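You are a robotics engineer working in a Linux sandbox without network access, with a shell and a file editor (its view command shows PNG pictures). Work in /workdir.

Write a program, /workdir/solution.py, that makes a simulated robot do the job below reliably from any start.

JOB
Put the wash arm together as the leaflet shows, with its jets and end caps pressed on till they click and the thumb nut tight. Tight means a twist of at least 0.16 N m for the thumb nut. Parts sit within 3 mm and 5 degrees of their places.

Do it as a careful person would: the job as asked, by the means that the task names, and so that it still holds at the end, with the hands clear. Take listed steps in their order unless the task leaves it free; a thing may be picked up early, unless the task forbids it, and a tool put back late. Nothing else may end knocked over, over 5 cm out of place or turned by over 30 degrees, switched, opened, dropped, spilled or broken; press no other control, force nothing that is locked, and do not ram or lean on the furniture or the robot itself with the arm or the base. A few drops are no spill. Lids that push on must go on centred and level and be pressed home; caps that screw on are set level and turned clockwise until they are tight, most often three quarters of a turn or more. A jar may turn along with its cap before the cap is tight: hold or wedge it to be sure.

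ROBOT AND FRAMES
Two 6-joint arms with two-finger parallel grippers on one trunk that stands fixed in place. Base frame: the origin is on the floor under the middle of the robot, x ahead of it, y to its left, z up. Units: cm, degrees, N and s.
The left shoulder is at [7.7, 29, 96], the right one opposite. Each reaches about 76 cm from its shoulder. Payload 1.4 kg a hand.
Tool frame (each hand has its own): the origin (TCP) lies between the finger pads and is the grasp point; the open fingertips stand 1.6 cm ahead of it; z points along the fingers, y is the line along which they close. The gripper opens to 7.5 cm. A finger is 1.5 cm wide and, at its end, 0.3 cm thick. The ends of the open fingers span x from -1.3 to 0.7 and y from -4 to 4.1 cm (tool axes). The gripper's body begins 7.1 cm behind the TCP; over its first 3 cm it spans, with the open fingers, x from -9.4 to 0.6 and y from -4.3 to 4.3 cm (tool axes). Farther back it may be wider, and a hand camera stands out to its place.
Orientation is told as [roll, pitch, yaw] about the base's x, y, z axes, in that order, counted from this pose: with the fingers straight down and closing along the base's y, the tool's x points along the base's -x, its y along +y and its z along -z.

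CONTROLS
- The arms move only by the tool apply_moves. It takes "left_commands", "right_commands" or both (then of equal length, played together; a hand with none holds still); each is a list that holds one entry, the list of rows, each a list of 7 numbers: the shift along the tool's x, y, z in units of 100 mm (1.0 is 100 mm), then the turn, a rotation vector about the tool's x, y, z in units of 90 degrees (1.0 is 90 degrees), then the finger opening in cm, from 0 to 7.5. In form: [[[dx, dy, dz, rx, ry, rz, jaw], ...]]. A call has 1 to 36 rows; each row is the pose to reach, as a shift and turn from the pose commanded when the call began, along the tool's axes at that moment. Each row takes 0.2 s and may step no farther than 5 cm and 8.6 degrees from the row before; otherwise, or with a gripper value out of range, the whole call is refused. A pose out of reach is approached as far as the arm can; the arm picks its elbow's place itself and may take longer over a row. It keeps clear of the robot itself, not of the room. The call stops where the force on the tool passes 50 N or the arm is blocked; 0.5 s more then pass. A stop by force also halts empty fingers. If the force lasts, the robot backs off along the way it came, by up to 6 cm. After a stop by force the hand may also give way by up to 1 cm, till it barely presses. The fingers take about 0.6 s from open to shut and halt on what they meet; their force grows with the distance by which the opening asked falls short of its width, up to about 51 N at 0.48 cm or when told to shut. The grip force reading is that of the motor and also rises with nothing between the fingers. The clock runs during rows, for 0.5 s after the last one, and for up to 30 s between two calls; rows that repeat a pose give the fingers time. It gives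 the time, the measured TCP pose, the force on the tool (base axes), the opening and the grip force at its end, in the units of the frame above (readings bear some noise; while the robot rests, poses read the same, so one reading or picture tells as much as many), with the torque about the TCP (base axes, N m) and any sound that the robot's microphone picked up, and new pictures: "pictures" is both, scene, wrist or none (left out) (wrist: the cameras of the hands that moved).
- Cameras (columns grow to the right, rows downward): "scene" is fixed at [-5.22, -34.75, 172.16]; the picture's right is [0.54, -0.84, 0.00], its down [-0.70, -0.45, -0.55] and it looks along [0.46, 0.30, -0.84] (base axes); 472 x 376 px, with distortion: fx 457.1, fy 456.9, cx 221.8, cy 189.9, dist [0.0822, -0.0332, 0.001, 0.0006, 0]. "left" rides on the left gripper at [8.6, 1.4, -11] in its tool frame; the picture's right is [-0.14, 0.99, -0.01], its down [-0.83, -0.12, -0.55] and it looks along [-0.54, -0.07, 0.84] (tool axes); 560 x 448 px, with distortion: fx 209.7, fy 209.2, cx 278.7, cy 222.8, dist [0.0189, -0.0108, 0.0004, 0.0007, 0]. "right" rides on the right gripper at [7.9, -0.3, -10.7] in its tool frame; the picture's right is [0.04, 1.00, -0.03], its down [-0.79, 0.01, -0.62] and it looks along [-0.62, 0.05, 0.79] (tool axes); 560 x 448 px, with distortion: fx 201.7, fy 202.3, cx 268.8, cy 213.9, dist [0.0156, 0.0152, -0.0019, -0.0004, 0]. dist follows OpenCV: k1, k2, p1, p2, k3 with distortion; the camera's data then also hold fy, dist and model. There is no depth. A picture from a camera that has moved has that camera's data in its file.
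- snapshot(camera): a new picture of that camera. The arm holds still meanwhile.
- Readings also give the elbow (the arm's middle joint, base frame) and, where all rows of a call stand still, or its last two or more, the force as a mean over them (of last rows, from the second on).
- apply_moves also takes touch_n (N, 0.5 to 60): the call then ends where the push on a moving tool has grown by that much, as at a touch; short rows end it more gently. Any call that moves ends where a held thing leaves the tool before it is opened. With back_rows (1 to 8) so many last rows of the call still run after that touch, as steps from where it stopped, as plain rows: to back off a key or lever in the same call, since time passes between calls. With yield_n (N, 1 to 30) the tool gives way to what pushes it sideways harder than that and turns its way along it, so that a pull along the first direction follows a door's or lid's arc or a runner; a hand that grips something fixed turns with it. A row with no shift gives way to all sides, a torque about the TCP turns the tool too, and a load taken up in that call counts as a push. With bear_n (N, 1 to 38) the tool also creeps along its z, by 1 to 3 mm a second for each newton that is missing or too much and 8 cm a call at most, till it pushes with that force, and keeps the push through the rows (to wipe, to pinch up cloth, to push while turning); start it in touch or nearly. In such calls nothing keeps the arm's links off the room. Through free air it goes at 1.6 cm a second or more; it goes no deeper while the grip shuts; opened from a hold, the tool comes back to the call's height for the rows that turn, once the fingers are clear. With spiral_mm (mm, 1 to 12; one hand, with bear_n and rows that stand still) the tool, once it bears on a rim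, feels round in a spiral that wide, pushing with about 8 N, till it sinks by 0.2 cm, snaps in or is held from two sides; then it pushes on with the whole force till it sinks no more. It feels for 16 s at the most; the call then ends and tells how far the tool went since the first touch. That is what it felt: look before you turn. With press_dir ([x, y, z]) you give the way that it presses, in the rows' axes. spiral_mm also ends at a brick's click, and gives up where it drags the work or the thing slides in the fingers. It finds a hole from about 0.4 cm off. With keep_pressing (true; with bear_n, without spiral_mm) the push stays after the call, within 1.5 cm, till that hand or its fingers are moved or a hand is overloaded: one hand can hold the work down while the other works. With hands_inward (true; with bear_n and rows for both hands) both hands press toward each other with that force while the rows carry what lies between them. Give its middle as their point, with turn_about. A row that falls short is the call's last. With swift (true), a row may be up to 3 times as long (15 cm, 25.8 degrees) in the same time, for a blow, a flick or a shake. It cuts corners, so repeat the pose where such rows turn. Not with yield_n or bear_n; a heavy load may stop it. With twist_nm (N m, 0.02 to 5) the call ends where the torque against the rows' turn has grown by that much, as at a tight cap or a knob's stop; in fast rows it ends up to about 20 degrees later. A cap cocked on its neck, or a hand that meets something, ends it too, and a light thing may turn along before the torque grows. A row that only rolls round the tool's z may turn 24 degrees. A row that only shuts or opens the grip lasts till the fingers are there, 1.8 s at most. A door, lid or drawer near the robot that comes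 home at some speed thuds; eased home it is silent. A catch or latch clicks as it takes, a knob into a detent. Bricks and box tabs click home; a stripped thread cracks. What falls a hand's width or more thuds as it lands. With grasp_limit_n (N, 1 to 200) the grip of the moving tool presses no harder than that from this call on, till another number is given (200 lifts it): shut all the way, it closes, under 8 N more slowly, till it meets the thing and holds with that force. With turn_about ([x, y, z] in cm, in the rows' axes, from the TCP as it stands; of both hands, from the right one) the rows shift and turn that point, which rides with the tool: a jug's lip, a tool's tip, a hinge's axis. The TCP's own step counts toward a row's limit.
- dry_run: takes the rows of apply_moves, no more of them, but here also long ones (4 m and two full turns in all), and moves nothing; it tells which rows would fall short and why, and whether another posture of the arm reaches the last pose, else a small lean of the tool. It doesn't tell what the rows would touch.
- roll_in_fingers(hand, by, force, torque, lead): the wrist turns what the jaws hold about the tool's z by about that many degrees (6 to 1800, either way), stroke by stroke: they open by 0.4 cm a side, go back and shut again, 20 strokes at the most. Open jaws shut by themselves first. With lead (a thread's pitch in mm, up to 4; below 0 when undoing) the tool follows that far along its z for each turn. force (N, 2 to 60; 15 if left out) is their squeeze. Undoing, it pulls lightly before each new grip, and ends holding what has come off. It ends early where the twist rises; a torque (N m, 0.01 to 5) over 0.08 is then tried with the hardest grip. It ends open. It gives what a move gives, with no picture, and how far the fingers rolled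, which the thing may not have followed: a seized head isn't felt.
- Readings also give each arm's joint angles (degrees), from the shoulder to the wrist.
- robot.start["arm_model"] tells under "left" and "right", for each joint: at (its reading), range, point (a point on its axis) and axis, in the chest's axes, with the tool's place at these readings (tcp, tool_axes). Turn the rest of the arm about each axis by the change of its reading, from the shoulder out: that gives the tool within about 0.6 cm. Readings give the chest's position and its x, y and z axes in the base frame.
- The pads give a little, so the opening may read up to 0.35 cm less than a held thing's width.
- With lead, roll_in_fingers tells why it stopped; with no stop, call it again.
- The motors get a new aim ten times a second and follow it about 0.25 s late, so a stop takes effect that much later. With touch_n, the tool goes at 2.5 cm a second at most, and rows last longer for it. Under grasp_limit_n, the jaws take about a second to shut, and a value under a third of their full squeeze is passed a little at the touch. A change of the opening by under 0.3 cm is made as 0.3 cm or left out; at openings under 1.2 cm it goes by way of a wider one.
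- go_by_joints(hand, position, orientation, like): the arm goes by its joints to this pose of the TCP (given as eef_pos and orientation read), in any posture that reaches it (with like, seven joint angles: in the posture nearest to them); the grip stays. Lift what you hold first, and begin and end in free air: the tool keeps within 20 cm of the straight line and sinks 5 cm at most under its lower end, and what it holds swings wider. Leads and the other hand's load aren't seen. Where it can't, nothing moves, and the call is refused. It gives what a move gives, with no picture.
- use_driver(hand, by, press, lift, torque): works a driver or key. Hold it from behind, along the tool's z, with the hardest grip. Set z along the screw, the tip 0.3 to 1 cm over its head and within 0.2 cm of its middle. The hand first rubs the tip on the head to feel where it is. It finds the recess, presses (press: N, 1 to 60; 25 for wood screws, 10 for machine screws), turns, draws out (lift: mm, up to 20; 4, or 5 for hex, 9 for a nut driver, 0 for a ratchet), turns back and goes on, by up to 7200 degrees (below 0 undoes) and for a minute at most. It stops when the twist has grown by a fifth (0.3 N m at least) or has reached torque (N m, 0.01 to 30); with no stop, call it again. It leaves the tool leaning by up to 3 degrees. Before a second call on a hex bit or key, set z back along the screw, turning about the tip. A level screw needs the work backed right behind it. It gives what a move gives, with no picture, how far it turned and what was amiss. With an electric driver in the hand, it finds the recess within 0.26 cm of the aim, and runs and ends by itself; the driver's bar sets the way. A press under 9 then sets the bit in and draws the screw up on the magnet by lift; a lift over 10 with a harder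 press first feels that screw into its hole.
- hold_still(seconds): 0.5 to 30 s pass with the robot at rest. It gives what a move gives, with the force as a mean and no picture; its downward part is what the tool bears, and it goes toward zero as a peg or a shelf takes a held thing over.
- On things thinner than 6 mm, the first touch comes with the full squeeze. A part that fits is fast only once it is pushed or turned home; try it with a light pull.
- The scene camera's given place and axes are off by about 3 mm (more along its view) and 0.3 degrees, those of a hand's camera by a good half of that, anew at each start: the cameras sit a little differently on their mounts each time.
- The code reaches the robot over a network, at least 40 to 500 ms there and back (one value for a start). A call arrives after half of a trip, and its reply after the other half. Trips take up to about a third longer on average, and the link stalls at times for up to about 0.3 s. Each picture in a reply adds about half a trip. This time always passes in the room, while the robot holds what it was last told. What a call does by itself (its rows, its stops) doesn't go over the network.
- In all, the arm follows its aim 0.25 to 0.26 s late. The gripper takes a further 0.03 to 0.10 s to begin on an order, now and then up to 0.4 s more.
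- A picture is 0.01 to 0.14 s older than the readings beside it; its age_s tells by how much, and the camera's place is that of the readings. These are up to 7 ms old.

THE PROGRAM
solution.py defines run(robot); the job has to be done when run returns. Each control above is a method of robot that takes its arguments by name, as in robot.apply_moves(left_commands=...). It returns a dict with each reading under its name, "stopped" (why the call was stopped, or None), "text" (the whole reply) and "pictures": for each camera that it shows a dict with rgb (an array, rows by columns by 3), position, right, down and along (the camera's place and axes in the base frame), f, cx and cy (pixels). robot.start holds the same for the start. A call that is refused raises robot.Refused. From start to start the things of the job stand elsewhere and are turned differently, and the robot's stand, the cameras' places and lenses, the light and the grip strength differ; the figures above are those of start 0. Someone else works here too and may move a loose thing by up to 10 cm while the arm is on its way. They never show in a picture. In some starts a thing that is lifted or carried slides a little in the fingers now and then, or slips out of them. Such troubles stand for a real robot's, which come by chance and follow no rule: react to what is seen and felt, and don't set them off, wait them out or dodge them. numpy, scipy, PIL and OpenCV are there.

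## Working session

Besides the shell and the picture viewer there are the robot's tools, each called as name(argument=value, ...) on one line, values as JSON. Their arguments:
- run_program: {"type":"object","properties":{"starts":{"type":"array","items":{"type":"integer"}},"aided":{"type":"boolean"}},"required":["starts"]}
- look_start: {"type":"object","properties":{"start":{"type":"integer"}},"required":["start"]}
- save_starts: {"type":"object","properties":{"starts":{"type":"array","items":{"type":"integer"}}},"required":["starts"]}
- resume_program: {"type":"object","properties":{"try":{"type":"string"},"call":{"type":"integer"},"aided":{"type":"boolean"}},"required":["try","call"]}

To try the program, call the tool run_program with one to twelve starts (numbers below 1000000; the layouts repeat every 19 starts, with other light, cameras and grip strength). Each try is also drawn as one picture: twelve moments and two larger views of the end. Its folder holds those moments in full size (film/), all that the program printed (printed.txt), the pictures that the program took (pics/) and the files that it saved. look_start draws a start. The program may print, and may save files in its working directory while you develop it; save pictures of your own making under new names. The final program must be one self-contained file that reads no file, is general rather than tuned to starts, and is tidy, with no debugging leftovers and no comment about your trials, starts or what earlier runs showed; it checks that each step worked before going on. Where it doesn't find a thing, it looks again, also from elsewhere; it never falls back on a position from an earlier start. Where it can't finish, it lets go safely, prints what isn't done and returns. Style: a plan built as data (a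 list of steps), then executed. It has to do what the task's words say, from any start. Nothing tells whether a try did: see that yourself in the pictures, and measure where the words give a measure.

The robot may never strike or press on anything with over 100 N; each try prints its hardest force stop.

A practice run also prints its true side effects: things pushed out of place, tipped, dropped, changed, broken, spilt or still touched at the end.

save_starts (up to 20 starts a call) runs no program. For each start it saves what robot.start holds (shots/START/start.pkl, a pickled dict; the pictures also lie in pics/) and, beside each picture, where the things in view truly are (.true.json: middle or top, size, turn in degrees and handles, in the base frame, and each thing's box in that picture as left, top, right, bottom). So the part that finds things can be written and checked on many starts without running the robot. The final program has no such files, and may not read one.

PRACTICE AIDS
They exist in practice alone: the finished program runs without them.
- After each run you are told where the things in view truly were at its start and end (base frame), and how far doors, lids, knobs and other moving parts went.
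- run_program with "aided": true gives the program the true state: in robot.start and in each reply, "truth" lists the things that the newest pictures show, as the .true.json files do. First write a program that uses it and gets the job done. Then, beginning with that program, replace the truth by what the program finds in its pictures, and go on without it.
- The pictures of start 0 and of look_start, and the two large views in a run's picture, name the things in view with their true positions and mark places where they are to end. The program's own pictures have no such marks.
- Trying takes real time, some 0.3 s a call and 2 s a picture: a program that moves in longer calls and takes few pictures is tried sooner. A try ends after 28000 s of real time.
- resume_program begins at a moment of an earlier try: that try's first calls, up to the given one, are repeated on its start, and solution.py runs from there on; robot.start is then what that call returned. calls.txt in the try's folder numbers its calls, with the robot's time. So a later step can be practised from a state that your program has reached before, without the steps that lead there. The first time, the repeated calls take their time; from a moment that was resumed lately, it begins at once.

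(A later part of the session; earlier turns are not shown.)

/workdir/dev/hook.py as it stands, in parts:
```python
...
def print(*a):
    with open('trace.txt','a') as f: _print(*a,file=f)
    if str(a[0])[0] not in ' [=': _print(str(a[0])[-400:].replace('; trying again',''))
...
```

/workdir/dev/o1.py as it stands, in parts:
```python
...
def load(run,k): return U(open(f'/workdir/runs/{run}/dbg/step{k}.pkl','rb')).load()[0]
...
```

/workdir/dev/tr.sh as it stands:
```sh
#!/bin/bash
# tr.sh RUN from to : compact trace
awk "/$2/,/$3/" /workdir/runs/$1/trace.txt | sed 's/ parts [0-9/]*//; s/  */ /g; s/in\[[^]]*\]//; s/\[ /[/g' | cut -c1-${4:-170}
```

run_program(starts=[12,20,21,22,27,30,33,38], aided=true)

```text
start 12: the program ran to its end; ended at 1465 s after 669 calls; force stops 0; side effects: none; picture: runs/023_start12/film.png
truly, at the start (base frame, cm): wash arm middle [46.9, 10.6, 79.1], turned 71.0 degrees; bearing sleeve middle [47.4, -12.4, 76.0], turned 127.0 degrees; rinse arm middle [42.2, 45.6, 75.9], turned 112.0 degrees; thrust ring middle [61.0, -16.9, 75.5], turned -87.0 degrees; wash jet middle [60.0, -23.4, 75.8], turned -87.0 degrees; wash jet middle [44.6, -23.1, 75.8], turned 128.0 degrees; wash jet middle [49.7, -18.1, 75.8], turned -18.0 degrees; wash jet middle [53.2, -16.0, 75.8], turned 24.0 degrees; wash jet middle [53.9, -21.1, 75.8], turned -31.0 degrees; wash jet middle [41.6, -22.0, 75.8], turned -52.0 degrees; wide jet middle [55.7, -25.1, 75.8], turned 57.0 degrees; wide jet middle [41.2, -13.6, 75.8], turned -121.0 degrees; end cap middle [36.1, 35.9, 75.7], turned 83.0 degrees; end cap middle [42.8, 36.8, 75.7], turned 25.0 degrees; thumb nut middle [54.3, 42.1, 75.8], turned 12.0 degrees; rinse arm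 tray middle [44.8, 40.7, 75.1], turned -68.0 degrees
truly, at the end (base frame, cm): wash arm middle [46.7, 10.6, 79.1], turned 71.0 degrees; bearing sleeve middle [47.4, -12.4, 76.0], turned 127.0 degrees; rinse arm middle [42.2, 45.6, 75.9], turned 112.0 degrees; thrust ring middle [61.0, -16.9, 75.5], turned -87.0 degrees; wash jet middle [44.1, 3.2, 77.3], turned -98.0 degrees; wash jet middle [48.3, 15.4, 77.3], turned -171.0 degrees; wash jet middle [50.1, 20.6, 77.3], turned 50.0 degrees; wash jet middle [45.0, 5.8, 77.3], turned 6.0 degrees; wash jet middle [35.4, 3.0, 75.4], turned -146.0 degrees; wash jet middle [49.2, 18.0, 77.3], turned 15.0 degrees; wide jet middle [55.7, -25.1, 75.8], turned 57.0 degrees; wide jet middle [41.2, -13.6, 75.8], turned -121.0 degrees; end cap middle [36.1, 35.9, 75.7], turned 83.0 degrees; end cap middle [42.8, 36.8, 75.7], turned 25.0 degrees; thumb nut middle [54.3, 42.1, 75.8], turned 12.0 degrees; rinse arm tray middle [44.8, 40.7, 75.1], turned -68.0 degrees
wash jet: the wash jet isn't where it was
wash jet: the wash jet isn't where it was
wash jet: the wash jet isn't where it was
wash jet: the wash jet slipped out of the fingers
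wash jet: the wash jet isn't where it was
wash jet: the wash jet isn't where it was
wash jet: the wash jet isn't where it was
wash jet: the wash jet isn't where it was
wash jet: the wash jet doesn't find its seat
wash jet: the wash jet isn't where it was
wash jet: the wash jet isn't where it was
wash jet: the wash jet doesn't find its seat
wash jet: the wash jet isn't where it was
wash jet: the wash jet isn't where it was
wash jet: the wash jet doesn't find its seat
Stopped: gave up on the wash jet. Not done: click on wash jet, click on wide jet, click on wide jet, click on end cap, click on end cap, slide on bearing sleeve, slide on rinse arm, slide on thrust ring, straighten rinse arm, start on thumb nut, tighten thumb nut, straighten rinse arm.
END calls 669 pics 329 t 1465 real 1451 cpu 142

start 20: the program ran to its end; ended at 1772 s after 683 calls; force stops 0; side effects: none; picture: runs/023_start20/film.png
truly, at the start (base frame, cm): wash arm middle [47.3, 18.6, 77.6], turned -74.0 degrees; bearing sleeve middle [29.2, 42.9, 74.9], turned -100.0 degrees; rinse arm middle [41.3, 50.1, 74.8], turned 103.0 degrees; thrust ring middle [59.2, -8.1, 74.5], turned -14.0 degrees; wash jet middle [52.5, -14.8, 74.7], turned -28.0 degrees; wash jet middle [40.8, -15.0, 74.7], turned -163.0 degrees; wash jet middle [45.6, -11.1, 74.7], turned -131.0 degrees; wash jet middle [52.0, -7.0, 74.7], turned 170.0 degrees; wash jet middle [53.9, -12.0, 74.7], turned -163.0 degrees; wash jet middle [57.7, -13.3, 74.7], turned -116.0 degrees; wide jet middle [41.5, -18.0, 74.7], turned 63.0 degrees; wide jet middle [39.3, -6.2, 74.7], turned 128.0 degrees; end cap middle [47.5, -8.1, 74.6], turned -150.0 degrees; end cap middle [38.6, 43.6, 74.6], turned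 -91.0 degrees; thumb nut middle [47.1, 45.4, 74.7], turned 37.0 degrees; rinse arm tray middle [40.2, 48.2, 74.1], turned -83.0 degrees
truly, at the end (base frame, cm): wash arm middle [47.2, 19.0, 77.6], turned -124.0 degrees; bearing sleeve middle [47.2, 19.0, 76.9], turned 135.0 degrees; rinse arm middle [47.2, 19.0, 78.7], turned 57.0 degrees; thrust ring middle [47.2, 19.0, 79.6], turned -8.0 degrees; wash jet middle [44.7, 15.2, 76.0], turned 6.0 degrees; wash jet middle [49.7, 22.7, 76.0], turned -152.0 degrees; wash jet middle [51.1, 24.7, 76.0], turned -121.0 degrees; wash jet middle [43.4, 13.2, 76.0], turned -175.0 degrees; wash jet middle [52.4, 26.7, 76.0], turned -144.0 degrees; wash jet middle [42.0, 11.2, 76.0], turned -92.0 degrees; wide jet middle [40.7, 9.2, 76.0], turned 88.0 degrees; wide jet middle [53.8, 28.7, 76.0], turned 138.0 degrees; end cap middle [39.1, 6.9, 75.9], turned 173.0 degrees; end cap middle [55.4, 31.0, 75.9], turned -146.0 degrees; thumb nut middle [47.2, 19.0, 81.0], turned 88.0 degrees; rinse arm tray middle [40.2, 48.2, 74.1], turned -83.0 degrees
END calls 683 pics 248 t 1772 real 2872 cpu 79

start 21: the program ran to its end; ended at 1862 s after 720 calls; force stops 0; side effects: none; picture: runs/023_start21/film.png
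truly, at the start (base frame, cm): wash arm middle [50.8, 5.1, 79.2], turned 124.0 degrees; bearing sleeve middle [59.9, 34.8, 76.2], turned 95.0 degrees; rinse arm middle [59.3, 42.8, 76.1], turned 100.0 degrees; thrust ring middle [54.0, -25.9, 75.7], turned 128.0 degrees; wash jet middle [39.1, -18.1, 76.1], turned 53.0 degrees; wash jet middle [49.6, -27.2, 76.1], turned -10.0 degrees; wash jet middle [44.2, -20.1, 76.1], turned -132.0 degrees; wash jet middle [50.9, -17.0, 76.1], turned -40.0 degrees; wash jet middle [50.2, -21.3, 76.1], turned 17.0 degrees; wash jet middle [53.6, -32.1, 76.1], turned 76.0 degrees; wide jet middle [36.5, -21.2, 76.1], turned -154.0 degrees; wide jet middle [37.4, -24.6, 76.1], turned -97.0 degrees; end cap middle [42.7, -15.7, 75.9], turned -27.0 degrees; end cap middle [50.4, 36.8, 75.9], turned 47.0 degrees; thumb nut middle [69.6, 36.0, 76.0], turned 68.0 degrees; jet tray middle [46.5, -22.6, 75.4], turned -100.0 degrees
truly, at the end (base frame, cm): wash arm middle [50.6, 5.0, 79.2], turned 125.0 degrees; bearing sleeve middle [50.6, 5.0, 78.5], turned 90.0 degrees; rinse arm middle [50.7, 5.0, 80.4], turned 123.0 degrees; thrust ring middle [50.7, 5.0, 81.5], turned 161.0 degrees; wash jet middle [47.8, 9.0, 77.5], turned 77.0 degrees; wash jet middle [53.4, 0.9, 77.5], turned 19.0 degrees; wash jet middle [46.3, 11.2, 77.5], turned -39.0 degrees; wash jet middle [56.4, -3.4, 77.5], turned -28.0 degrees; wash jet middle [44.8, 13.4, 77.5], turned 116.0 degrees; wash jet middle [54.9, -1.3, 77.5], turned 112.0 degrees; wide jet middle [43.3, 15.6, 77.5], turned -58.0 degrees; wide jet middle [57.9, -5.6, 77.5], turned -66.0 degrees; end cap middle [59.7, -8.2, 77.4], turned -10.0 degrees; end cap middle [41.5, 18.1, 77.4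], turned 65.0 degrees; thumb nut middle [50.6, 5.0, 83.0], turned -90.0 degrees; jet tray middle [46.4, -22.3, 75.4], turned -99.0 degrees
wash jet: the wash jet isn't where it was
END calls 720 pics 276 t 1862 real 2456 cpu 86

start 22: the program ran to its end; ended at 1013 s after 407 calls; force stops 0; side effects: none; picture: runs/023_start22/film.png
truly, at the start (base frame, cm): wash arm middle [47.0, 23.6, 77.6], turned -90.0 degrees; bearing sleeve middle [30.9, 46.3, 74.9], turned -137.0 degrees; rinse arm middle [35.3, 56.4, 74.8], turned 104.0 degrees; thrust ring middle [46.9, -0.3, 74.5], turned 170.0 degrees; wash jet middle [41.8, -1.1, 74.8], turned -156.0 degrees; wash jet middle [42.5, -16.0, 74.8], turned -40.0 degrees; wash jet middle [47.4, -10.4, 74.8], turned -151.0 degrees; wash jet middle [52.0, -1.5, 74.8], turned -131.0 degrees; wash jet middle [51.6, -7.9, 74.8], turned -21.0 degrees; wash jet middle [55.7, -11.6, 74.8], turned -3.0 degrees; wide jet middle [44.1, -7.4, 74.8], turned 54.0 degrees; wide jet middle [60.9, -12.9, 74.8], turned 20.0 degrees; end cap middle [42.1, 49.9, 74.7], turned -90.0 degrees; end cap middle [60.5, -7.3, 74.7], turned 97.0 degrees; thumb nut middle [46.2, 54.5, 74.7], turned -33.0 degrees; jet tray middle [51.2, -7.5, 74.2], turned -83.0 degrees
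truly, at the end (base frame, cm): wash arm middle [45.9, 23.7, 77.6], turned -90.0 degrees; bearing sleeve middle [30.9, 46.3, 74.9], turned -137.0 degrees; rinse arm middle [35.3, 56.4, 74.8], turned 104.0 degrees; thrust ring middle [46.8, -0.4, 74.5], turned 170.0 degrees; wash jet middle [45.9, 28.1, 76.0], turned -115.0 degrees; wash jet middle [45.9, 32.9, 76.0], turned 35.0 degrees; wash jet middle [43.1, 29.1, 74.4], turned -138.0 degrees; wash jet middle [45.9, 30.5, 76.0], turned -100.0 degrees; wash jet middle [46.0, 19.2, 76.0], turned 44.0 degrees; wash jet middle [46.0, 16.8, 76.0], turned 53.0 degrees; wide jet middle [44.0, -7.6, 74.8], turned 54.0 degrees; wide jet middle [60.9, -13.0, 74.8], turned 21.0 degrees; end cap middle [42.1, 49.9, 74.7], turned -90.0 degrees; end cap middle [60.4, -7.4, 74.7], turned 97.0 degrees; thumb nut middle [46.2, 54.5, 74.7], turned -33.0 degrees; rinse arm tray middle [39.3, 53.2, 74.2], turned -61.0 degrees
wash jet: the wash jet slipped out of the fingers
wash jet: the wash jet isn't where it was
wash jet: no wash jet was found within reach
wash jet: no wash jet was found within reach
wash jet: no wash jet was found within reach
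wash jet: no wash jet was found within reach
wash jet: no wash jet was found within reach
wash jet: no wash jet was found within reach
wash jet: no wash jet was found within reach
Stopped: gave up on the wash jet. Not done: click on wash jet, click on wide jet, click on wide jet, click on end cap, click on end cap, slide on bearing sleeve, slide on rinse arm, slide on thrust ring, straighten rinse arm, start on thumb nut, tighten thumb nut, straighten rinse arm.
END calls 407 pics 261 t 1013 real 852 cpu 83

start 27: the program ran to its end; ended at 1753 s after 684 calls; force stops 0; side effects: none; picture: runs/023_start27/film.png
truly, at the start (base frame, cm): wash arm middle [56.5, 6.1, 78.0], turned -109.0 degrees; bearing sleeve middle [46.4, 34.5, 74.9], turned 31.0 degrees; rinse arm middle [58.2, 40.7, 74.8], turned 87.0 degrees; thrust ring middle [55.9, 31.0, 74.4], turned 71.0 degrees; wash jet middle [43.8, -17.3, 74.8], turned 109.0 degrees; wash jet middle [36.2, -27.1, 74.8], turned 84.0 degrees; wash jet middle [47.5, -29.0, 74.8], turned 23.0 degrees; wash jet middle [52.5, -22.1, 74.8], turned 17.0 degrees; wash jet middle [49.7, -26.6, 74.8], turned -62.0 degrees; wash jet middle [37.2, -21.4, 74.8], turned 133.0 degrees; wide jet middle [52.8, -34.5, 74.8], turned 44.0 degrees; wide jet middle [46.5, -24.6, 74.8], turned 23.0 degrees; end cap middle [48.3, -18.3, 74.7], turned -159.0 degrees; end cap middle [57.1, -29.3, 74.7], turned -146.0 degrees; thumb nut middle [64.0, 34.0, 74.7], turned -108.0 degrees; jet tray middle [48.2, -25.2, 74.1], turned -111.0 degrees
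truly, at the end (base frame, cm): wash arm middle [56.4, 6.1, 78.0], turned -108.0 degrees; bearing sleeve middle [46.4, 34.5, 74.9], turned 31.0 degrees; rinse arm middle [58.2, 40.7, 74.8], turned 87.0 degrees; thrust ring middle [55.9, 31.0, 74.4], turned 71.0 degrees; wash jet middle [54.8, 1.3, 76.3], turned 119.0 degrees; wash jet middle [58.0, 10.9, 76.3], turned 137.0 degrees; wash jet middle [54.0, -1.3, 76.3], turned 52.0 degrees; wash jet middle [48.0, 6.0, 74.3], turned 60.0 degrees; wash jet middle [59.7, 16.2, 76.3], turned -18.0 degrees; wash jet middle [58.8, 13.6, 76.3], turned 177.0 degrees; wide jet middle [52.8, -34.5, 74.8], turned 44.0 degrees; wide jet middle [46.5, -24.6, 74.8], turned 23.0 degrees; end cap middle [48.3, -18.3, 74.7], turned -159.0 degrees; end cap middle [57.1, -29.3, 74.7], turned -146.0 degrees; thumb nut middle [64.0, 34.0, 74.7], turned -108.0 degrees; jet tray middle [48.2, -25.2, 74.1], turned -111.0 degrees
wash jet: the wash jet isn't where it was
wash jet: the wash jet slipped out of the fingers
wash jet: the fingers didn't close on the wash jet
wash jet: the wash jet doesn't find its seat
wash jet: the wash jet doesn't find its seat
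wash jet: no wash jet was found within reach
wash jet: the wash jet isn't where it was
wash jet: the wash jet isn't where it was
wash jet: no wash jet was found within reach
wash jet: the wash jet isn't where it was
wash jet: the wash jet isn't where it was
wash jet: no wash jet was found within reach
Stopped: gave up on the wash jet. Not done: click on wash jet, click on wide jet, click on wide jet, click on end cap, click on end cap, slide on bearing sleeve, slide on rinse arm, slide on thrust ring, straighten rinse arm, start on thumb nut, tighten thumb nut, straighten rinse arm.
END calls 684 pics 355 t 1753 real 1626 cpu 147

start 30: the program ran to its end; ended at 1381 s after 524 calls; force stops 0; side effects: none; picture: runs/023_start30/film.png
truly, at the start (base frame, cm): wash arm middle [45.5, 5.1, 79.0], turned -108.0 degrees; bearing sleeve middle [55.9, -24.6, 76.2], turned 170.0 degrees; rinse arm middle [41.7, 40.0, 76.1], turned 97.0 degrees; thrust ring middle [44.8, 30.1, 75.8], turned 98.0 degrees; wash jet middle [52.6, -32.1, 76.1], turned -116.0 degrees; wash jet middle [38.9, -35.7, 76.1], turned 160.0 degrees; wash jet middle [43.4, -28.9, 76.1], turned 30.0 degrees; wash jet middle [51.8, -20.1, 76.1], turned -93.0 degrees; wash jet middle [51.3, -27.7, 76.1], turned 124.0 degrees; wash jet middle [38.1, -27.3, 76.1], turned -68.0 degrees; wide jet middle [58.1, -28.7, 76.1], turned 88.0 degrees; wide jet middle [38.1, -20.6, 76.1], turned -5.0 degrees; end cap middle [43.9, -23.5, 76.0], turned 86.0 degrees; end cap middle [33.2, 28.1, 76.0], turned 73.0 degrees; thumb nut middle [49.5, 30.5, 76.0], turned 29.0 degrees; rinse arm tray middle [41.6, 34.3, 75.4], turned -86.0 degrees
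truly, at the end (base frame, cm): wash arm middle [45.3, 5.1, 79.0], turned -108.0 degrees; bearing sleeve middle [55.9, -24.6, 76.2], turned 170.0 degrees; rinse arm middle [41.7, 40.0, 76.1], turned 97.0 degrees; thrust ring middle [44.8, 30.1, 75.8], turned 98.0 degrees; wash jet middle [43.0, -1.7, 77.4], turned -120.0 degrees; wash jet middle [46.7, 9.5, 77.4], turned -128.0 degrees; wash jet middle [48.3, 14.3, 77.4], turned 96.0 degrees; wash jet middle [47.5, 11.9, 77.4], turned -38.0 degrees; wash jet middle [43.8, 0.7, 77.4], turned 114.0 degrees; wash jet middle [42.3, -4.1, 77.4], turned -87.0 degrees; wide jet middle [41.5, -6.5, 77.4], turned 75.0 degrees; wide jet middle [49.0, 16.7, 77.4], turned 51.0 degrees; end cap middle [40.6, -9.3, 77.3], turned 63.0 degrees; end cap middle [50.0, 19.5, 77.3], turned 82.0 degrees; thumb nut middle [49.5, 30.5, 76.0], turned 29.0 degrees; rinse arm tray middle [41.6, 34.3, 75.4], turned -86.0 degrees
wash jet: the wash jet isn't where it was
bearing sleeve: no bearing sleeve was found within reach
bearing sleeve: no bearing sleeve was found within reach
bearing sleeve: no bearing sleeve was found within reach
bearing sleeve: no bearing sleeve was found within reach
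bearing sleeve: no bearing sleeve was found within reach
bearing sleeve: no bearing sleeve was found within reach
bearing sleeve: no bearing sleeve was found within reach
Stopped: gave up on the bearing sleeve. Not done: slide on bearing sleeve, slide on rinse arm, slide on thrust ring, straighten rinse arm, start on thumb nut, tighten thumb nut, straighten rinse arm.
END calls 524 pics 313 t 1381 real 1185 cpu 102

start 33: the program ran to its end; ended at 1661 s after 668 calls; force stops 0; side effects: none; picture: runs/023_start33/film.png
truly, at the start (base frame, cm): wash arm middle [50.5, -0.6, 77.6], turned -78.0 degrees; bearing sleeve middle [51.0, 26.9, 74.7], turned 68.0 degrees; rinse arm middle [48.0, 35.3, 74.6], turned 118.0 degrees; thrust ring middle [58.9, -29.3, 74.3], turned -21.0 degrees; wash jet middle [42.4, -29.6, 74.6], turned 10.0 degrees; wash jet middle [40.0, -35.0, 74.6], turned -50.0 degrees; wash jet middle [41.4, -22.2, 74.6], turned 14.0 degrees; wash jet middle [53.6, -26.4, 74.6], turned 6.0 degrees; wash jet middle [52.0, -29.5, 74.6], turned -105.0 degrees; wash jet middle [56.3, -35.7, 74.6], turned 110.0 degrees; wide jet middle [46.7, -30.3, 74.6], turned 105.0 degrees; wide jet middle [50.5, -33.5, 74.6], turned 142.0 degrees; end cap middle [46.5, -24.6, 74.5], turned -47.0 degrees; end cap middle [43.0, 25.9, 74.5], turned -112.0 degrees; thumb nut middle [56.7, 34.0, 74.5], turned -127.0 degrees; rinse arm tray middle [49.0, 32.6, 73.9], turned -70.0 degrees
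truly, at the end (base frame, cm): wash arm middle [50.3, -0.7, 77.6], turned -77.0 degrees; bearing sleeve middle [50.3, -0.7, 76.9], turned 68.0 degrees; rinse arm middle [50.2, -0.7, 78.8], turned 102.0 degrees; thrust ring middle [50.3, -0.7, 79.8], turned 12.0 degrees; wash jet middle [48.7, 6.4, 76.0], turned 36.0 degrees; wash jet middle [49.3, 3.9, 76.0], turned -19.0 degrees; wash jet middle [48.1, 9.0, 76.0], turned 88.0 degrees; wash jet middle [51.9, -7.8, 76.0], turned 12.0 degrees; wash jet middle [52.5, -10.3, 76.0], turned -82.0 degrees; wash jet middle [51.4, -5.3, 76.0], turned 130.0 degrees; wide jet middle [47.6, 11.5, 76.0], turned -164.0 degrees; wide jet middle [53.1, -12.8, 76.0], turned 167.0 degrees; end cap middle [53.7, -15.7, 75.9], turned -38.0 degrees; end cap middle [46.9, 14.4, 75.9], turned -96.0 degrees; thumb nut middle [50.3, -0.7, 81.2], turned -97.0 degrees; rinse arm tray middle [49.0, 32.6, 73.9], turned -70.0 degrees
END calls 668 pics 223 t 1661 real 2507 cpu 71

start 38: the program ran to its end; ended at 1680 s after 768 calls; force stops 0; side effects: none; picture: runs/023_start38/film.png
truly, at the start (base frame, cm): wash arm middle [54.6, 6.7, 78.5], turned -98.0 degrees; bearing sleeve middle [46.8, 35.9, 75.6], turned -77.0 degrees; rinse arm middle [60.2, 40.5, 75.6], turned 61.0 degrees; thrust ring middle [56.5, 31.3, 75.2], turned 130.0 degrees; wash jet middle [44.1, -17.5, 75.5], turned -130.0 degrees; wash jet middle [56.2, -28.6, 75.5], turned 95.0 degrees; wash jet middle [47.7, -23.1, 75.5], turned 178.0 degrees; wash jet middle [54.5, -19.9, 75.5], turned 46.0 degrees; wash jet middle [44.7, -28.6, 75.5], turned 125.0 degrees; wash jet middle [45.0, -21.4, 75.5], turned -50.0 degrees; wide jet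 middle [53.8, -26.3, 75.5], turned -11.0 degrees; wide jet middle [59.7, -28.5, 75.5], turned 50.0 degrees; end cap middle [48.2, -18.2, 75.4], turned -3.0 degrees; end cap middle [60.3, -24.4, 75.4], turned 65.0 degrees; thumb nut middle [63.3, 33.9, 75.5], turned -29.0 degrees; jet tray middle [52.2, -23.6, 74.9], turned -90.0 degrees
truly, at the end (base frame, cm): wash arm middle [55.4, 6.3, 78.5], turned -102.0 degrees; bearing sleeve middle [55.4, 6.4, 77.8], turned -113.0 degrees; rinse arm middle [55.3, 6.3, 79.7], turned 79.0 degrees; thrust ring middle [55.3, 6.3, 80.7], turned 101.0 degrees; wash jet middle [56.3, 10.9, 76.9], turned -94.0 degrees; wash jet middle [53.9, -0.7, 76.9], turned 122.0 degrees; wash jet middle [56.9, 13.4, 76.9], turned -133.0 degrees; wash jet middle [54.4, 1.8, 76.9], turned 49.0 degrees; wash jet middle [57.4, 15.9, 76.9], turned -177.0 degrees; wash jet middle [53.3, -3.2, 76.9], turned -58.0 degrees; wide jet middle [57.9, 18.4, 76.9], turned 50.0 degrees; wide jet middle [52.8, -5.7, 76.9], turned 41.0 degrees; end cap middle [58.5, 21.2, 76.8], turned 50.0 degrees; end cap middle [52.2, -8.6, 76.8], turned 52.0 degrees; thumb nut middle [55.4, 6.3, 82.1], turned 144.0 degrees; jet tray middle [52.2, -23.6, 74.9], turned -90.0 degrees
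END calls 768 pics 260 t 1680 real 2215 cpu 85
```

```bash
cd /workdir && for r in 12 22 27; do echo "== $r"; n=$(grep -n "slipped" runs/023_start$r/trace.txt | head -1 | cut -d: -f1); sed -n "$((n-7)),$((n+5))p" runs/023_start$r/trace.txt | sed 's/ parts [0-9/]*//; s/  */ /g; s/\[ /[/g' | cut -c1-190; done
```

```text
== 12
 #81 c156 r line_up.hover pad[46.08 6.75 4.24] w1.57 wash 8/0 load 1/0 in[0.36 0.01 1.86] rel[-5.66 0.16 3.46] TRUE[-5.69 0.26 3.6 ] tilt 0
 #82 c157 r line_up.hover pad[46.21 7.01 4.48] w1.57 wash 8/0 load 1/0 in[0.36 0.01 1.87] rel[-5.36 0.12 3.7 ] TRUE[-5.38 0.26 3.9 ] tilt 1
 #83 c158 r line_up.hover pad[46.02 6.93 4.19] w1.57 wash 8/0 load 1/0 in[0.36 0.01 1.86] rel[-5.49 0.29 3.41] TRUE[-5.54 0.42 3.6 ] tilt 1
 #84 c159 r line_up.hover pad[45.86 6.8 3.65] w1.57 wash 8/0 load 1/0 in[0.36 0.01 1.86] rel[-5.67 0.41 2.88] TRUE[-5.67 0.48 3. ] tilt 0
 #85 c160 r line_up.hover pad[46.01 6.82 3.97] w1.57 wash 8/0 load 1/0 in[0.36 0.01 1.86] rel[-5.6 0.27 3.2 ] TRUE[-5.63 0.39 3.4 ] tilt 1
 #86 c161 r line_up.hover pad[46.22 6.94 4.34] w1.57 wash 8/0 load 1/0 in[0.36 0.01 1.86] rel[-5.41 0.12 3.56] TRUE[-5.47 0.23 3.7 ] tilt 1
 STOP stopped in row 10 (right hand): the held thing left the tool; the commanded pose is now the measured one call 162
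wash jet: the wash jet slipped out of the fingers
[162 425s] recover
 #87 c167 r recover.rise pad[45.21 6.1 7.77] w1.01 wash 9/0
[167 435s] click_on wash jet@-4.8
 #88 c173 l look_at.travel pad[40.43 9.62 17.27] w0.00 wash 9/1
[173 447s] pick R 18 wash jet[54.6 -14.5 0.4]
== 22
 #48 c85 r hand_over.rise pad[33.01 7.23 4.32] w4.28 wash 1/0
[85 203s] pick L 14 wash jet[33.4 7.7 0. ]
 #49 c87 l pick.travel pad[33.44 8.02 5.55] w2.86 wash 5/0 off[0.05 0.32 4.71] 1/0
 #50 c88 l pick.hover pad[33.37 7.66 2.93] w2.86 wash 1/0 off[-0.02 -0.04 2.09] 1/0
 #51 c89 l pick.hover pad[33.32 7.73 0.9 ] w2.86 wash 1/0 off[-0.07 0.04 0.06] 1/0
 #52 c91 l pick.look pad[33.33 7.71 0.92] w1.36 wash 1/0 off[-0.07 0.05 0.07] 1/0
 STOP stopped in row 11 (left hand): the held thing left the tool; the commanded pose is now the measured one call 93
wash jet: the wash jet slipped out of the fingers
[93 226s] recover
 #53 c98 l recover.rise pad[36.16 24.77 12.35] w1.00 wash 7/0 TILT wash jet [43.5, 29.0, 74.4] 180
[98 235s] click_on wash jet@10.0
 #54 c101 l look_at.travel pad[34.25 31.85 16.83] w0.00 wash 6/0 TILT wash jet [43.5, 29.0, 74.4] 180
[101 240s] pick R 14 wash jet[42.4 -15.9 0.4]
== 27
[128 357s] pick L 22 wash jet[43.2 0. 0. ]
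 #67 c130 l pick.travel pad[43.04 0.02 5.89] w3.06 wash 6/0 off[-0.18 -0. 4.94] 1/0
 #68 c131 l pick.hover pad[43.41 0.1 3. ] w3.06 wash 2/0 off[0.19 0.07 2.05] 1/0
 #69 c132 l pick.hover pad[43.25 -0.03 1.01] w3.06 wash 2/0 off[0.03 -0.07 0.06] 1/0
 #70 c134 l pick.look pad[43.26 -0.03 1.01] w1.57 wash 1/0 off[0.05 -0.04 0.06] 1/0
 HEARD thud call 136
 STOP stopped in row 10 (left hand): the held thing left the tool; the commanded pose is now the measured one call 136
wash jet: the wash jet slipped out of the fingers
[136 384s] recover
 #71 c141 l recover.rise pad[42.87 15.97 14.98] w1.00 wash 6/0 TILT wash jet [50.1, 14.0, 74.3] 90
[141 395s] forget
[141 395s] survey
 #72 c144 l look_at.travel pad[36.36 17.59 16.57] w0.00 wash 10/0 TILT wash jet [50.1, 14.0, 74.3] 90
```

```bash
cd /workdir && python3 - <<'EOF'
import pickle,numpy as np
for run in ('021_start12','023_start12','023_start22','023_start27'):
    st,L=pickle.load(open(f'/workdir/runs/{run}/log.pkl','rb'))
    g=[r[s+'_gripper_force'] for n,k,r in L[:150] for s in('left','right') if s+'_commands' in k and k[s+'_commands'][0][-1][6]==0 and 1<r[s+'_width']<2]
    print(run,np.percentile(g,[5,50,95]))
EOF
dev/tr.sh 023_start12 "STEP 0" "STEP 2" 150 | head -70
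```

```text
021_start12 [55.59 55.9  56.5 ]
023_start12 [55.6 55.9 56.5]
023_start22 [54.5 55.  55.3]
023_start27 [51.43 52.   52.47]
=== STEP 0 wash jet@4.8 call 0 t 0 scale 1.026
[0 0s] click_on wash jet@4.8
 #3 c6 l look_at.travel pad[33.07 37.59 17.43] w0.00 wash 5/0
 #4 c7 l look_at.travel pad[42.87 40.52 17.26] w0.00 wash 3/0
 #5 c8 l look_at.travel pad[36.19 24.71 16.97] w0.00 wash 9/0
 #6 c9 l look_at.travel pad[33.4 46.44 16.86] w0.00 wash 1/0
 #7 c10 l look_at.travel pad[31.89 41.71 17.04] w0.00 wash 1/0
 #8 c11 l look_at.travel pad[50.39 32.89 17.35] w0.00 wash 5/0
 #9 c12 l look_at.travel pad[48.55 16.8 17.14] w0.00 wash 9/0
 #10 c13 l look_at.travel pad[34.55 13.7 16.91] w0.00 wash 10/0
 #11 c15 r look_at.travel pad[32.26 -15.54 16.83] w0.00 wash 1/1
 #12 c16 r look_at.travel pad[43.59 -18.74 17.59] w0.00 wash 3/1
[16 41s] pick R 14 wash jet[46.3 -21.6 0.3]
 #13 c17 r pick.travel pad[46.79 -20.78 5.66] w3.11 wash 1/1 off[0.66 0.91 4.44] 1/0
 #14 c18 r pick.hover pad[46.27 -21.47 2.61] w3.11 wash 1/0 off[0. 0.07 1.5 ] 1/0
 #15 c19 r pick.hover pad[46.27 -21.6 1.2 ] w3.11 wash 0/0 off[-0.01 -0.06 0.1 ] 1/0
 #16 c21 r pick.look pad[46.27 -21.59 1.2 ] w1.60 wash 0/0 off[-0.01 -0.01 0.09] 1/0
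[22 57s] hand_over R 14 L 14
 #17 c23 r hand_over.travel pad[38.37 0.98 7.74] w1.60 wash 2/2 load 1/0  rel[-11.49 5.78 6.67] TRUE[-14. 5.65 6.4 ] tilt 0
 #18 c25 r hand_over.hover pad[35.7 3.51 1.36] w1.60 wash 3/2 load 1/0  rel[-9.96 9.11 0.3 ] TRUE[-12.67 8.86 0.1 ] tilt 1
 #19 c30 r hand_over.rise pad[35.41 3.03 4.84] w4.49 wash 2/2
[30 77s] pick L 14 wash jet[35.8 3.5 0. ]
 #20 c32 l pick.travel pad[35.68 3.87 5.75] w3.11 wash 4/0 off[-0.09 0.41 4.8 ] 0/1
wash jet: the wash jet isn't where it was
[32 86s] recover
 #21 c36 l recover.rise pad[35.44 4.13 9.06] w4.09 wash 6/0
[36 94s] click_on wash jet@4.8
 #22 c37 l look_at.travel pad[31.52 7.44 16.79] w0.00 wash 10/0
[37 97s] pick L 18 wash jet[33.1 0.9 0.3]
 #23 c38 l pick.travel pad[32.88 1.04 6.03] w3.11 wash 4/1 off[-0.18 0.21 4.87] 1/0
 #24 c39 l pick.hover pad[32.93 0.8 3.05] w3.11 wash 3/0 off[-0.17 -0.02 1.93] 1/0
 #25 c40 l pick.hover pad[33. 0.83 1.08] w3.11 wash 3/0 off[-0.11 0.03 -0. ] 1/0
 #26 c42 l pick.look pad[32.98 0.85 1.12] w1.60 wash 3/0 off[-0.1 0.1 0.04] 1/0
 #27 c44 l carry_to.travel pad[47.17 14.25 12.53] w1.60 wash 9/0 load 1/0  rel[4.79 0.03 11.55] TRUE[4.78 -0.05 11.5 ] tilt 1
 #28 c46 l line_up.hover pad[47.44 14.53 4.21] w1.60 wash 6/0 load 1/0  rel[5.14 -0.19 3.21] TRUE[5.06 -0.27 3.2 ] tilt 0
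 #29 c48 l line_up.look pad[47.44 14.48 4.2 ] w1.60 wash 7/0 load 1/0  rel[5.11 -0.19 3.2 ] TRUE[5.06 -0.27 3.2 ] tilt 0
 #30 c50 l touch_down.bear pad[47.15 14.52 3.09] w1.60 wash 6/0 load 1/0  rel[5.08 0.13 2.09] TRUE[5.09 -0.04 2. ] tilt 1
 HEARD snap call 51
[51 130s] leave wash jet@4.8 L
 #31 c55 l leave.rise pad[46.75 14.72 4.7 ] w2.29 wash 8/0
=== STEP 1 wash jet@7.4 call 55 t 138 scale 1.057
[55 138s] click_on wash jet@7.4
[55 138s] pick R 14 wash jet[43.2 -20.6 0.4]
 #32 c57 r pick.travel pad[42.88 -20.34 5.77] w3.09 wash 0/2 off[-0.3 0.31 4.42] 1/0
 #33 c58 r pick.hover pad[43.26 -20.8 3.36] w3.09 wash 0/1 off[0.07 -0.17 2.01] 1/0
 #34 c59 r pick.hover pad[43.14 -20.75 1.34] w3.09 wash 0/1 off[-0.04 -0.12 -0. ] 1/0
 #35 c61 r pick.look pad[43.13 -20.71 1.36] w1.60 wash 0/1 off[-0.07 -0.02 0.02] 1/0
[62 161s] hand_over R 14 L 14
 #36 c63 r hand_over.travel pad[34.5 3.73 7.2 ] w1.60 wash 8/0 load 1/0  rel[-12.66 9.75 6.24] TRUE[-12.71 9.58 6.1 ] tilt 1
 #37 c65 r hand_over.hover pad[34.47 3.56 1.27] w1.60 wash 3/0 load 1/0  rel[-12.85 9.77 0.33] TRUE[-13.03 9.58 0.3 ] tilt 1
 #38 c70 r hand_over.rise pad[34.1 3.07 4.53] w4.49 wash 3/1
[70 181s] pick L 14 wash jet[34.4 3.5 0. ]
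 #39 c72 l pick.travel pad[34.41 3.73 5.84] w3.09 wash 0/5 off[-0.03 0.26 4.89] 0/1
wash jet: the wash jet isn't where it was
[72 189s] recover
 #40 c76 l recover.rise pad[34.19 3.94 9.32] w4.09 wash 5/0
[76 199s] click_on wash jet@7.4
 #41 c77 l look_at.travel pad[30.39 7.27 16.92] w0.00 wash 10/0
[77 202s] pick L 18 wash jet[32.1 0.8 0.3]
 #42 c78 l pick.travel pad[31.95 1.1 5.85] w3.11 wash 4/0 off[-0.11 0.34 4.64] 1/0
 #43 c79 l pick.hover pad[32.07 0.69 3.22] w3.11 wash 4/0 off[-0.02 -0.03 2.07] 1/0
 #44 c80 l pick.hover pad[31.97 0.64 1.06] w3.11 wash 3/0 off[-0.14 -0.06 -0.05] 1/0
 #45 c82 l pick.look pad[31.98 0.66 1.07] w1.60 wash 3/0 off[-0.04 0.04 -0.03] 1/0
 #46 c84 l carry_to.travel pad[47.97 16.7 12.26] w1.60 wash 8/0 load 1/0  rel[7.41 0.13 11.35] TRUE[5.09 -0.04 1.9 ] tilt 0
 #47 c86 l line_up.hover pad[48.23 17.16 4.03] w1.60 wash 5/0 load 1/0  rel[7.93 0.05 3.11] TRUE[7.97 -0.11 3.1 ] tilt 0
 #48 c89 l line_up.look pad[48.4 17.06 4.07] w1.60 wash 5/0 load 1/0  rel[7.9 -0.14 3.15] TRUE[7.94 -0.33 3.1 ] tilt 0
 #49 c92 l line_up.look pad[48.41 16.94 4.1 ] w1.60 wash 5/0 load 1/0  rel[7.78 -0.2 3.18] TRUE[5.09 -0.04 1.9 ] tilt 0
 #50 c94 l touch_down.bear pad[48.06 17.09 3.25] w1.60 wash 5/0 load 1/0  rel[7.8 0.14 2.33] TRUE[7.84 -0.05 2.3 ] tilt 1
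 HEARD snap call 95
[95 239s] leave wash jet@7.4 L
```

```bash
cd /workdir && grep -c survey runs/02[13]_start*/trace.txt | sed 's/runs.//; s/.trace.txt//' | tr '\n' ' '; echo; dev/tr.sh 023_start30 "STEP 10" "recover" 100 | grep " r " | head; dev/tr.sh 023_start20 "STEP 15" "END" 130 | sed -n '1,12p;$p'; dev/tr.sh 023_start20 "STEP 15" "END" 130 | tail -14
```

```text
021_start10:1 021_start12:2 021_start13:1 021_start15:0 021_start16:1 021_start17:0 021_start18:0 021_start4:1 021_start5:3 021_start6:2 021_start7:1 021_start9:2 023_start12:3 023_start20:1 023_start21:1 023_start22:3 023_start27:4 023_start30:3 023_start33:1 023_start38:1 
 #159 c335 r look_at.travel pad[32.84 -20.55 17.1 ] w0.00 wash 7/0
 #160 c336 r look_at.travel pad[41.9 -25.26 17.06] w0.00 wash 6/2
 #161 c337 r look_at.travel pad[35.05 -9.39 17.06] w0.00 wash 9/0
 #162 c338 r look_at.travel pad[34.13 -31.25 16.91] w0.00 wash 5/0
 #163 c339 r look_at.travel pad[31.08 -18.21 16.93] w0.00 wash 7/0
 #164 c340 r look_at.travel pad[48.65 -16.98 17.35] w0.00 wash 7/3
 #165 c341 r look_at.travel pad[45.5 -2.67 17.22] w0.00 wash 10/0
 #166 c342 r look_at.travel pad[33. 1.63 16.66] w0.00 wash 9/0
=== STEP 15 thumb nut@0.0 call 480 t 1222 scale 0.935
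[480 1222s] tighten thumb nut@0.0
[480 1222s] hold_down R
 #227 c482 r hold_down.travel pad[50.87 5.05 11.52] w0.00 wash 5/4 rinse 0/0 z4.40 a90.6 thumb 0/0 z7.83 off[4.09 -13.78 3.09]
 #228 c483 r hold_down.travel pad[51.14 5.19 8.14] w0.00 wash 5/0 rinse 0/0 z4.40 a90.6 thumb 0/0 z7.83 off[4.36 -13.63 -0.3 ]
 #229 c484 r set_finger_on.hover pad[51.03 4.68 5.35] w0.00 wash 1/0 rinse 0/0 z4.40 a90.6 thumb 0/0 z7.83 off[4.26 -14.14 -3.09]
 #230 c485 r set_finger_on.hover pad[51.01 4.88 4.37] w0.00 wash 0/0 rinse 0/0 z4.40 a90.6 thumb 0/0 z7.83 off[4.24 -13.93 -4.07]
 #231 c488 r hold_down.bear pad[50.64 4.56 3.4 ] w0.00 wash 0/0 rinse 0/0 z4.40 a90.6 thumb 0/0 z7.83 off[3.87 -14.26 -5.04]
 #232 c489 l tighten.travel pad[46.47 18.44 11.73] w5.63 wash 10/0 rinse 0/0 z4.40 a90.6 thumb 1/0 z7.80 off[-0.36 -0.46 3.31]
 #233 c490 l take_hold.hover pad[46.96 18.85 8.34] w5.63 wash 10/0 rinse 0/0 z4.40 a90.6 thumb 1/0 z7.80 off[0.12 -0. -0.06]
 twist 0.03 0.04 0.04 0.03 0.01 0.05 w 2.66 off [-0.05 0.02 -0.15]
 #234 c504 l take_hold.hover pad[46.82 18.79 8.38] w5.57 wash 10/0 rinse 0/0 z4.40 a90.6 thumb 1/0 z7.73 off[-0.05 -0.03 0.04]
END calls 683 pics 248 t 1772 real 2872 cpu 79
 #243 c622 l take_hold.hover pad[46.66 19.04 7.88] w5.60 wash 10/0 rinse 0/0 z4.40 a90.6 thumb 1/0 z7.24 off[0.07 -0.02 -0.01]
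 twist 0.03 0.03 0.09 0.11 0.02 0.06 w 2.66 off [0.06 0.09 -0.07]
 #244 c634 l take_hold.hover pad[46.71 19.11 7.84] w5.57 wash 9/1 rinse 0/0 z4.40 a90.6 thumb 1/0 z7.19 off[0.09 0.11 0. ]
 twist 0.04 0.03 0.05 0.07 0.05 0.04 w 2.66 off [-0.02 0.09 -0.06]
 #245 c649 l take_hold.hover pad[46.59 19.03 7.75] w5.57 wash 9/1 rinse 0/0 z4.40 a90.6 thumb 1/0 z7.13 off[-0.03 -0. -0.04]
 twist 0.03 0.02 0.04 0.05 0.04 0.04 w 2.66 off [-0.05 0.03 -0.09]
 #246 c661 l take_hold.hover pad[46.67 19.01 7.64] w5.57 wash 9/1 rinse 0/0 z4.40 a90.6 thumb 1/0 z7.07 off[0.03 -0.01 -0.09]
 twist 0.04 0.27 0.25 0.17 0.07 0.25 0.18 0.28 w 2.63 off [0.49 -0.44 -0.12]
 #247 c676 l tighten.rise pad[46.86 18.72 10.87] w5.63 wash 10/0 rinse 0/0 z4.40 a90.6 thumb 0/1 z7.05 off[-0.32 0.07 3.15]
=== STEP 16 rinse arm@0.0 call 680 t 1760 scale 0.935
[680 1760s] straighten rinse arm@0.0
 #248 c682 l skew.travel pad[40.69 20.31 13.67] w7.50 wash 10/0 rinse 0/0 z4.40 a90.6 thumb 0/1 z7.05 off[-6.47 1.72 5.96]
 skew 1.3
END calls 683 pics 248 t 1772 real 2872 cpu 79
```

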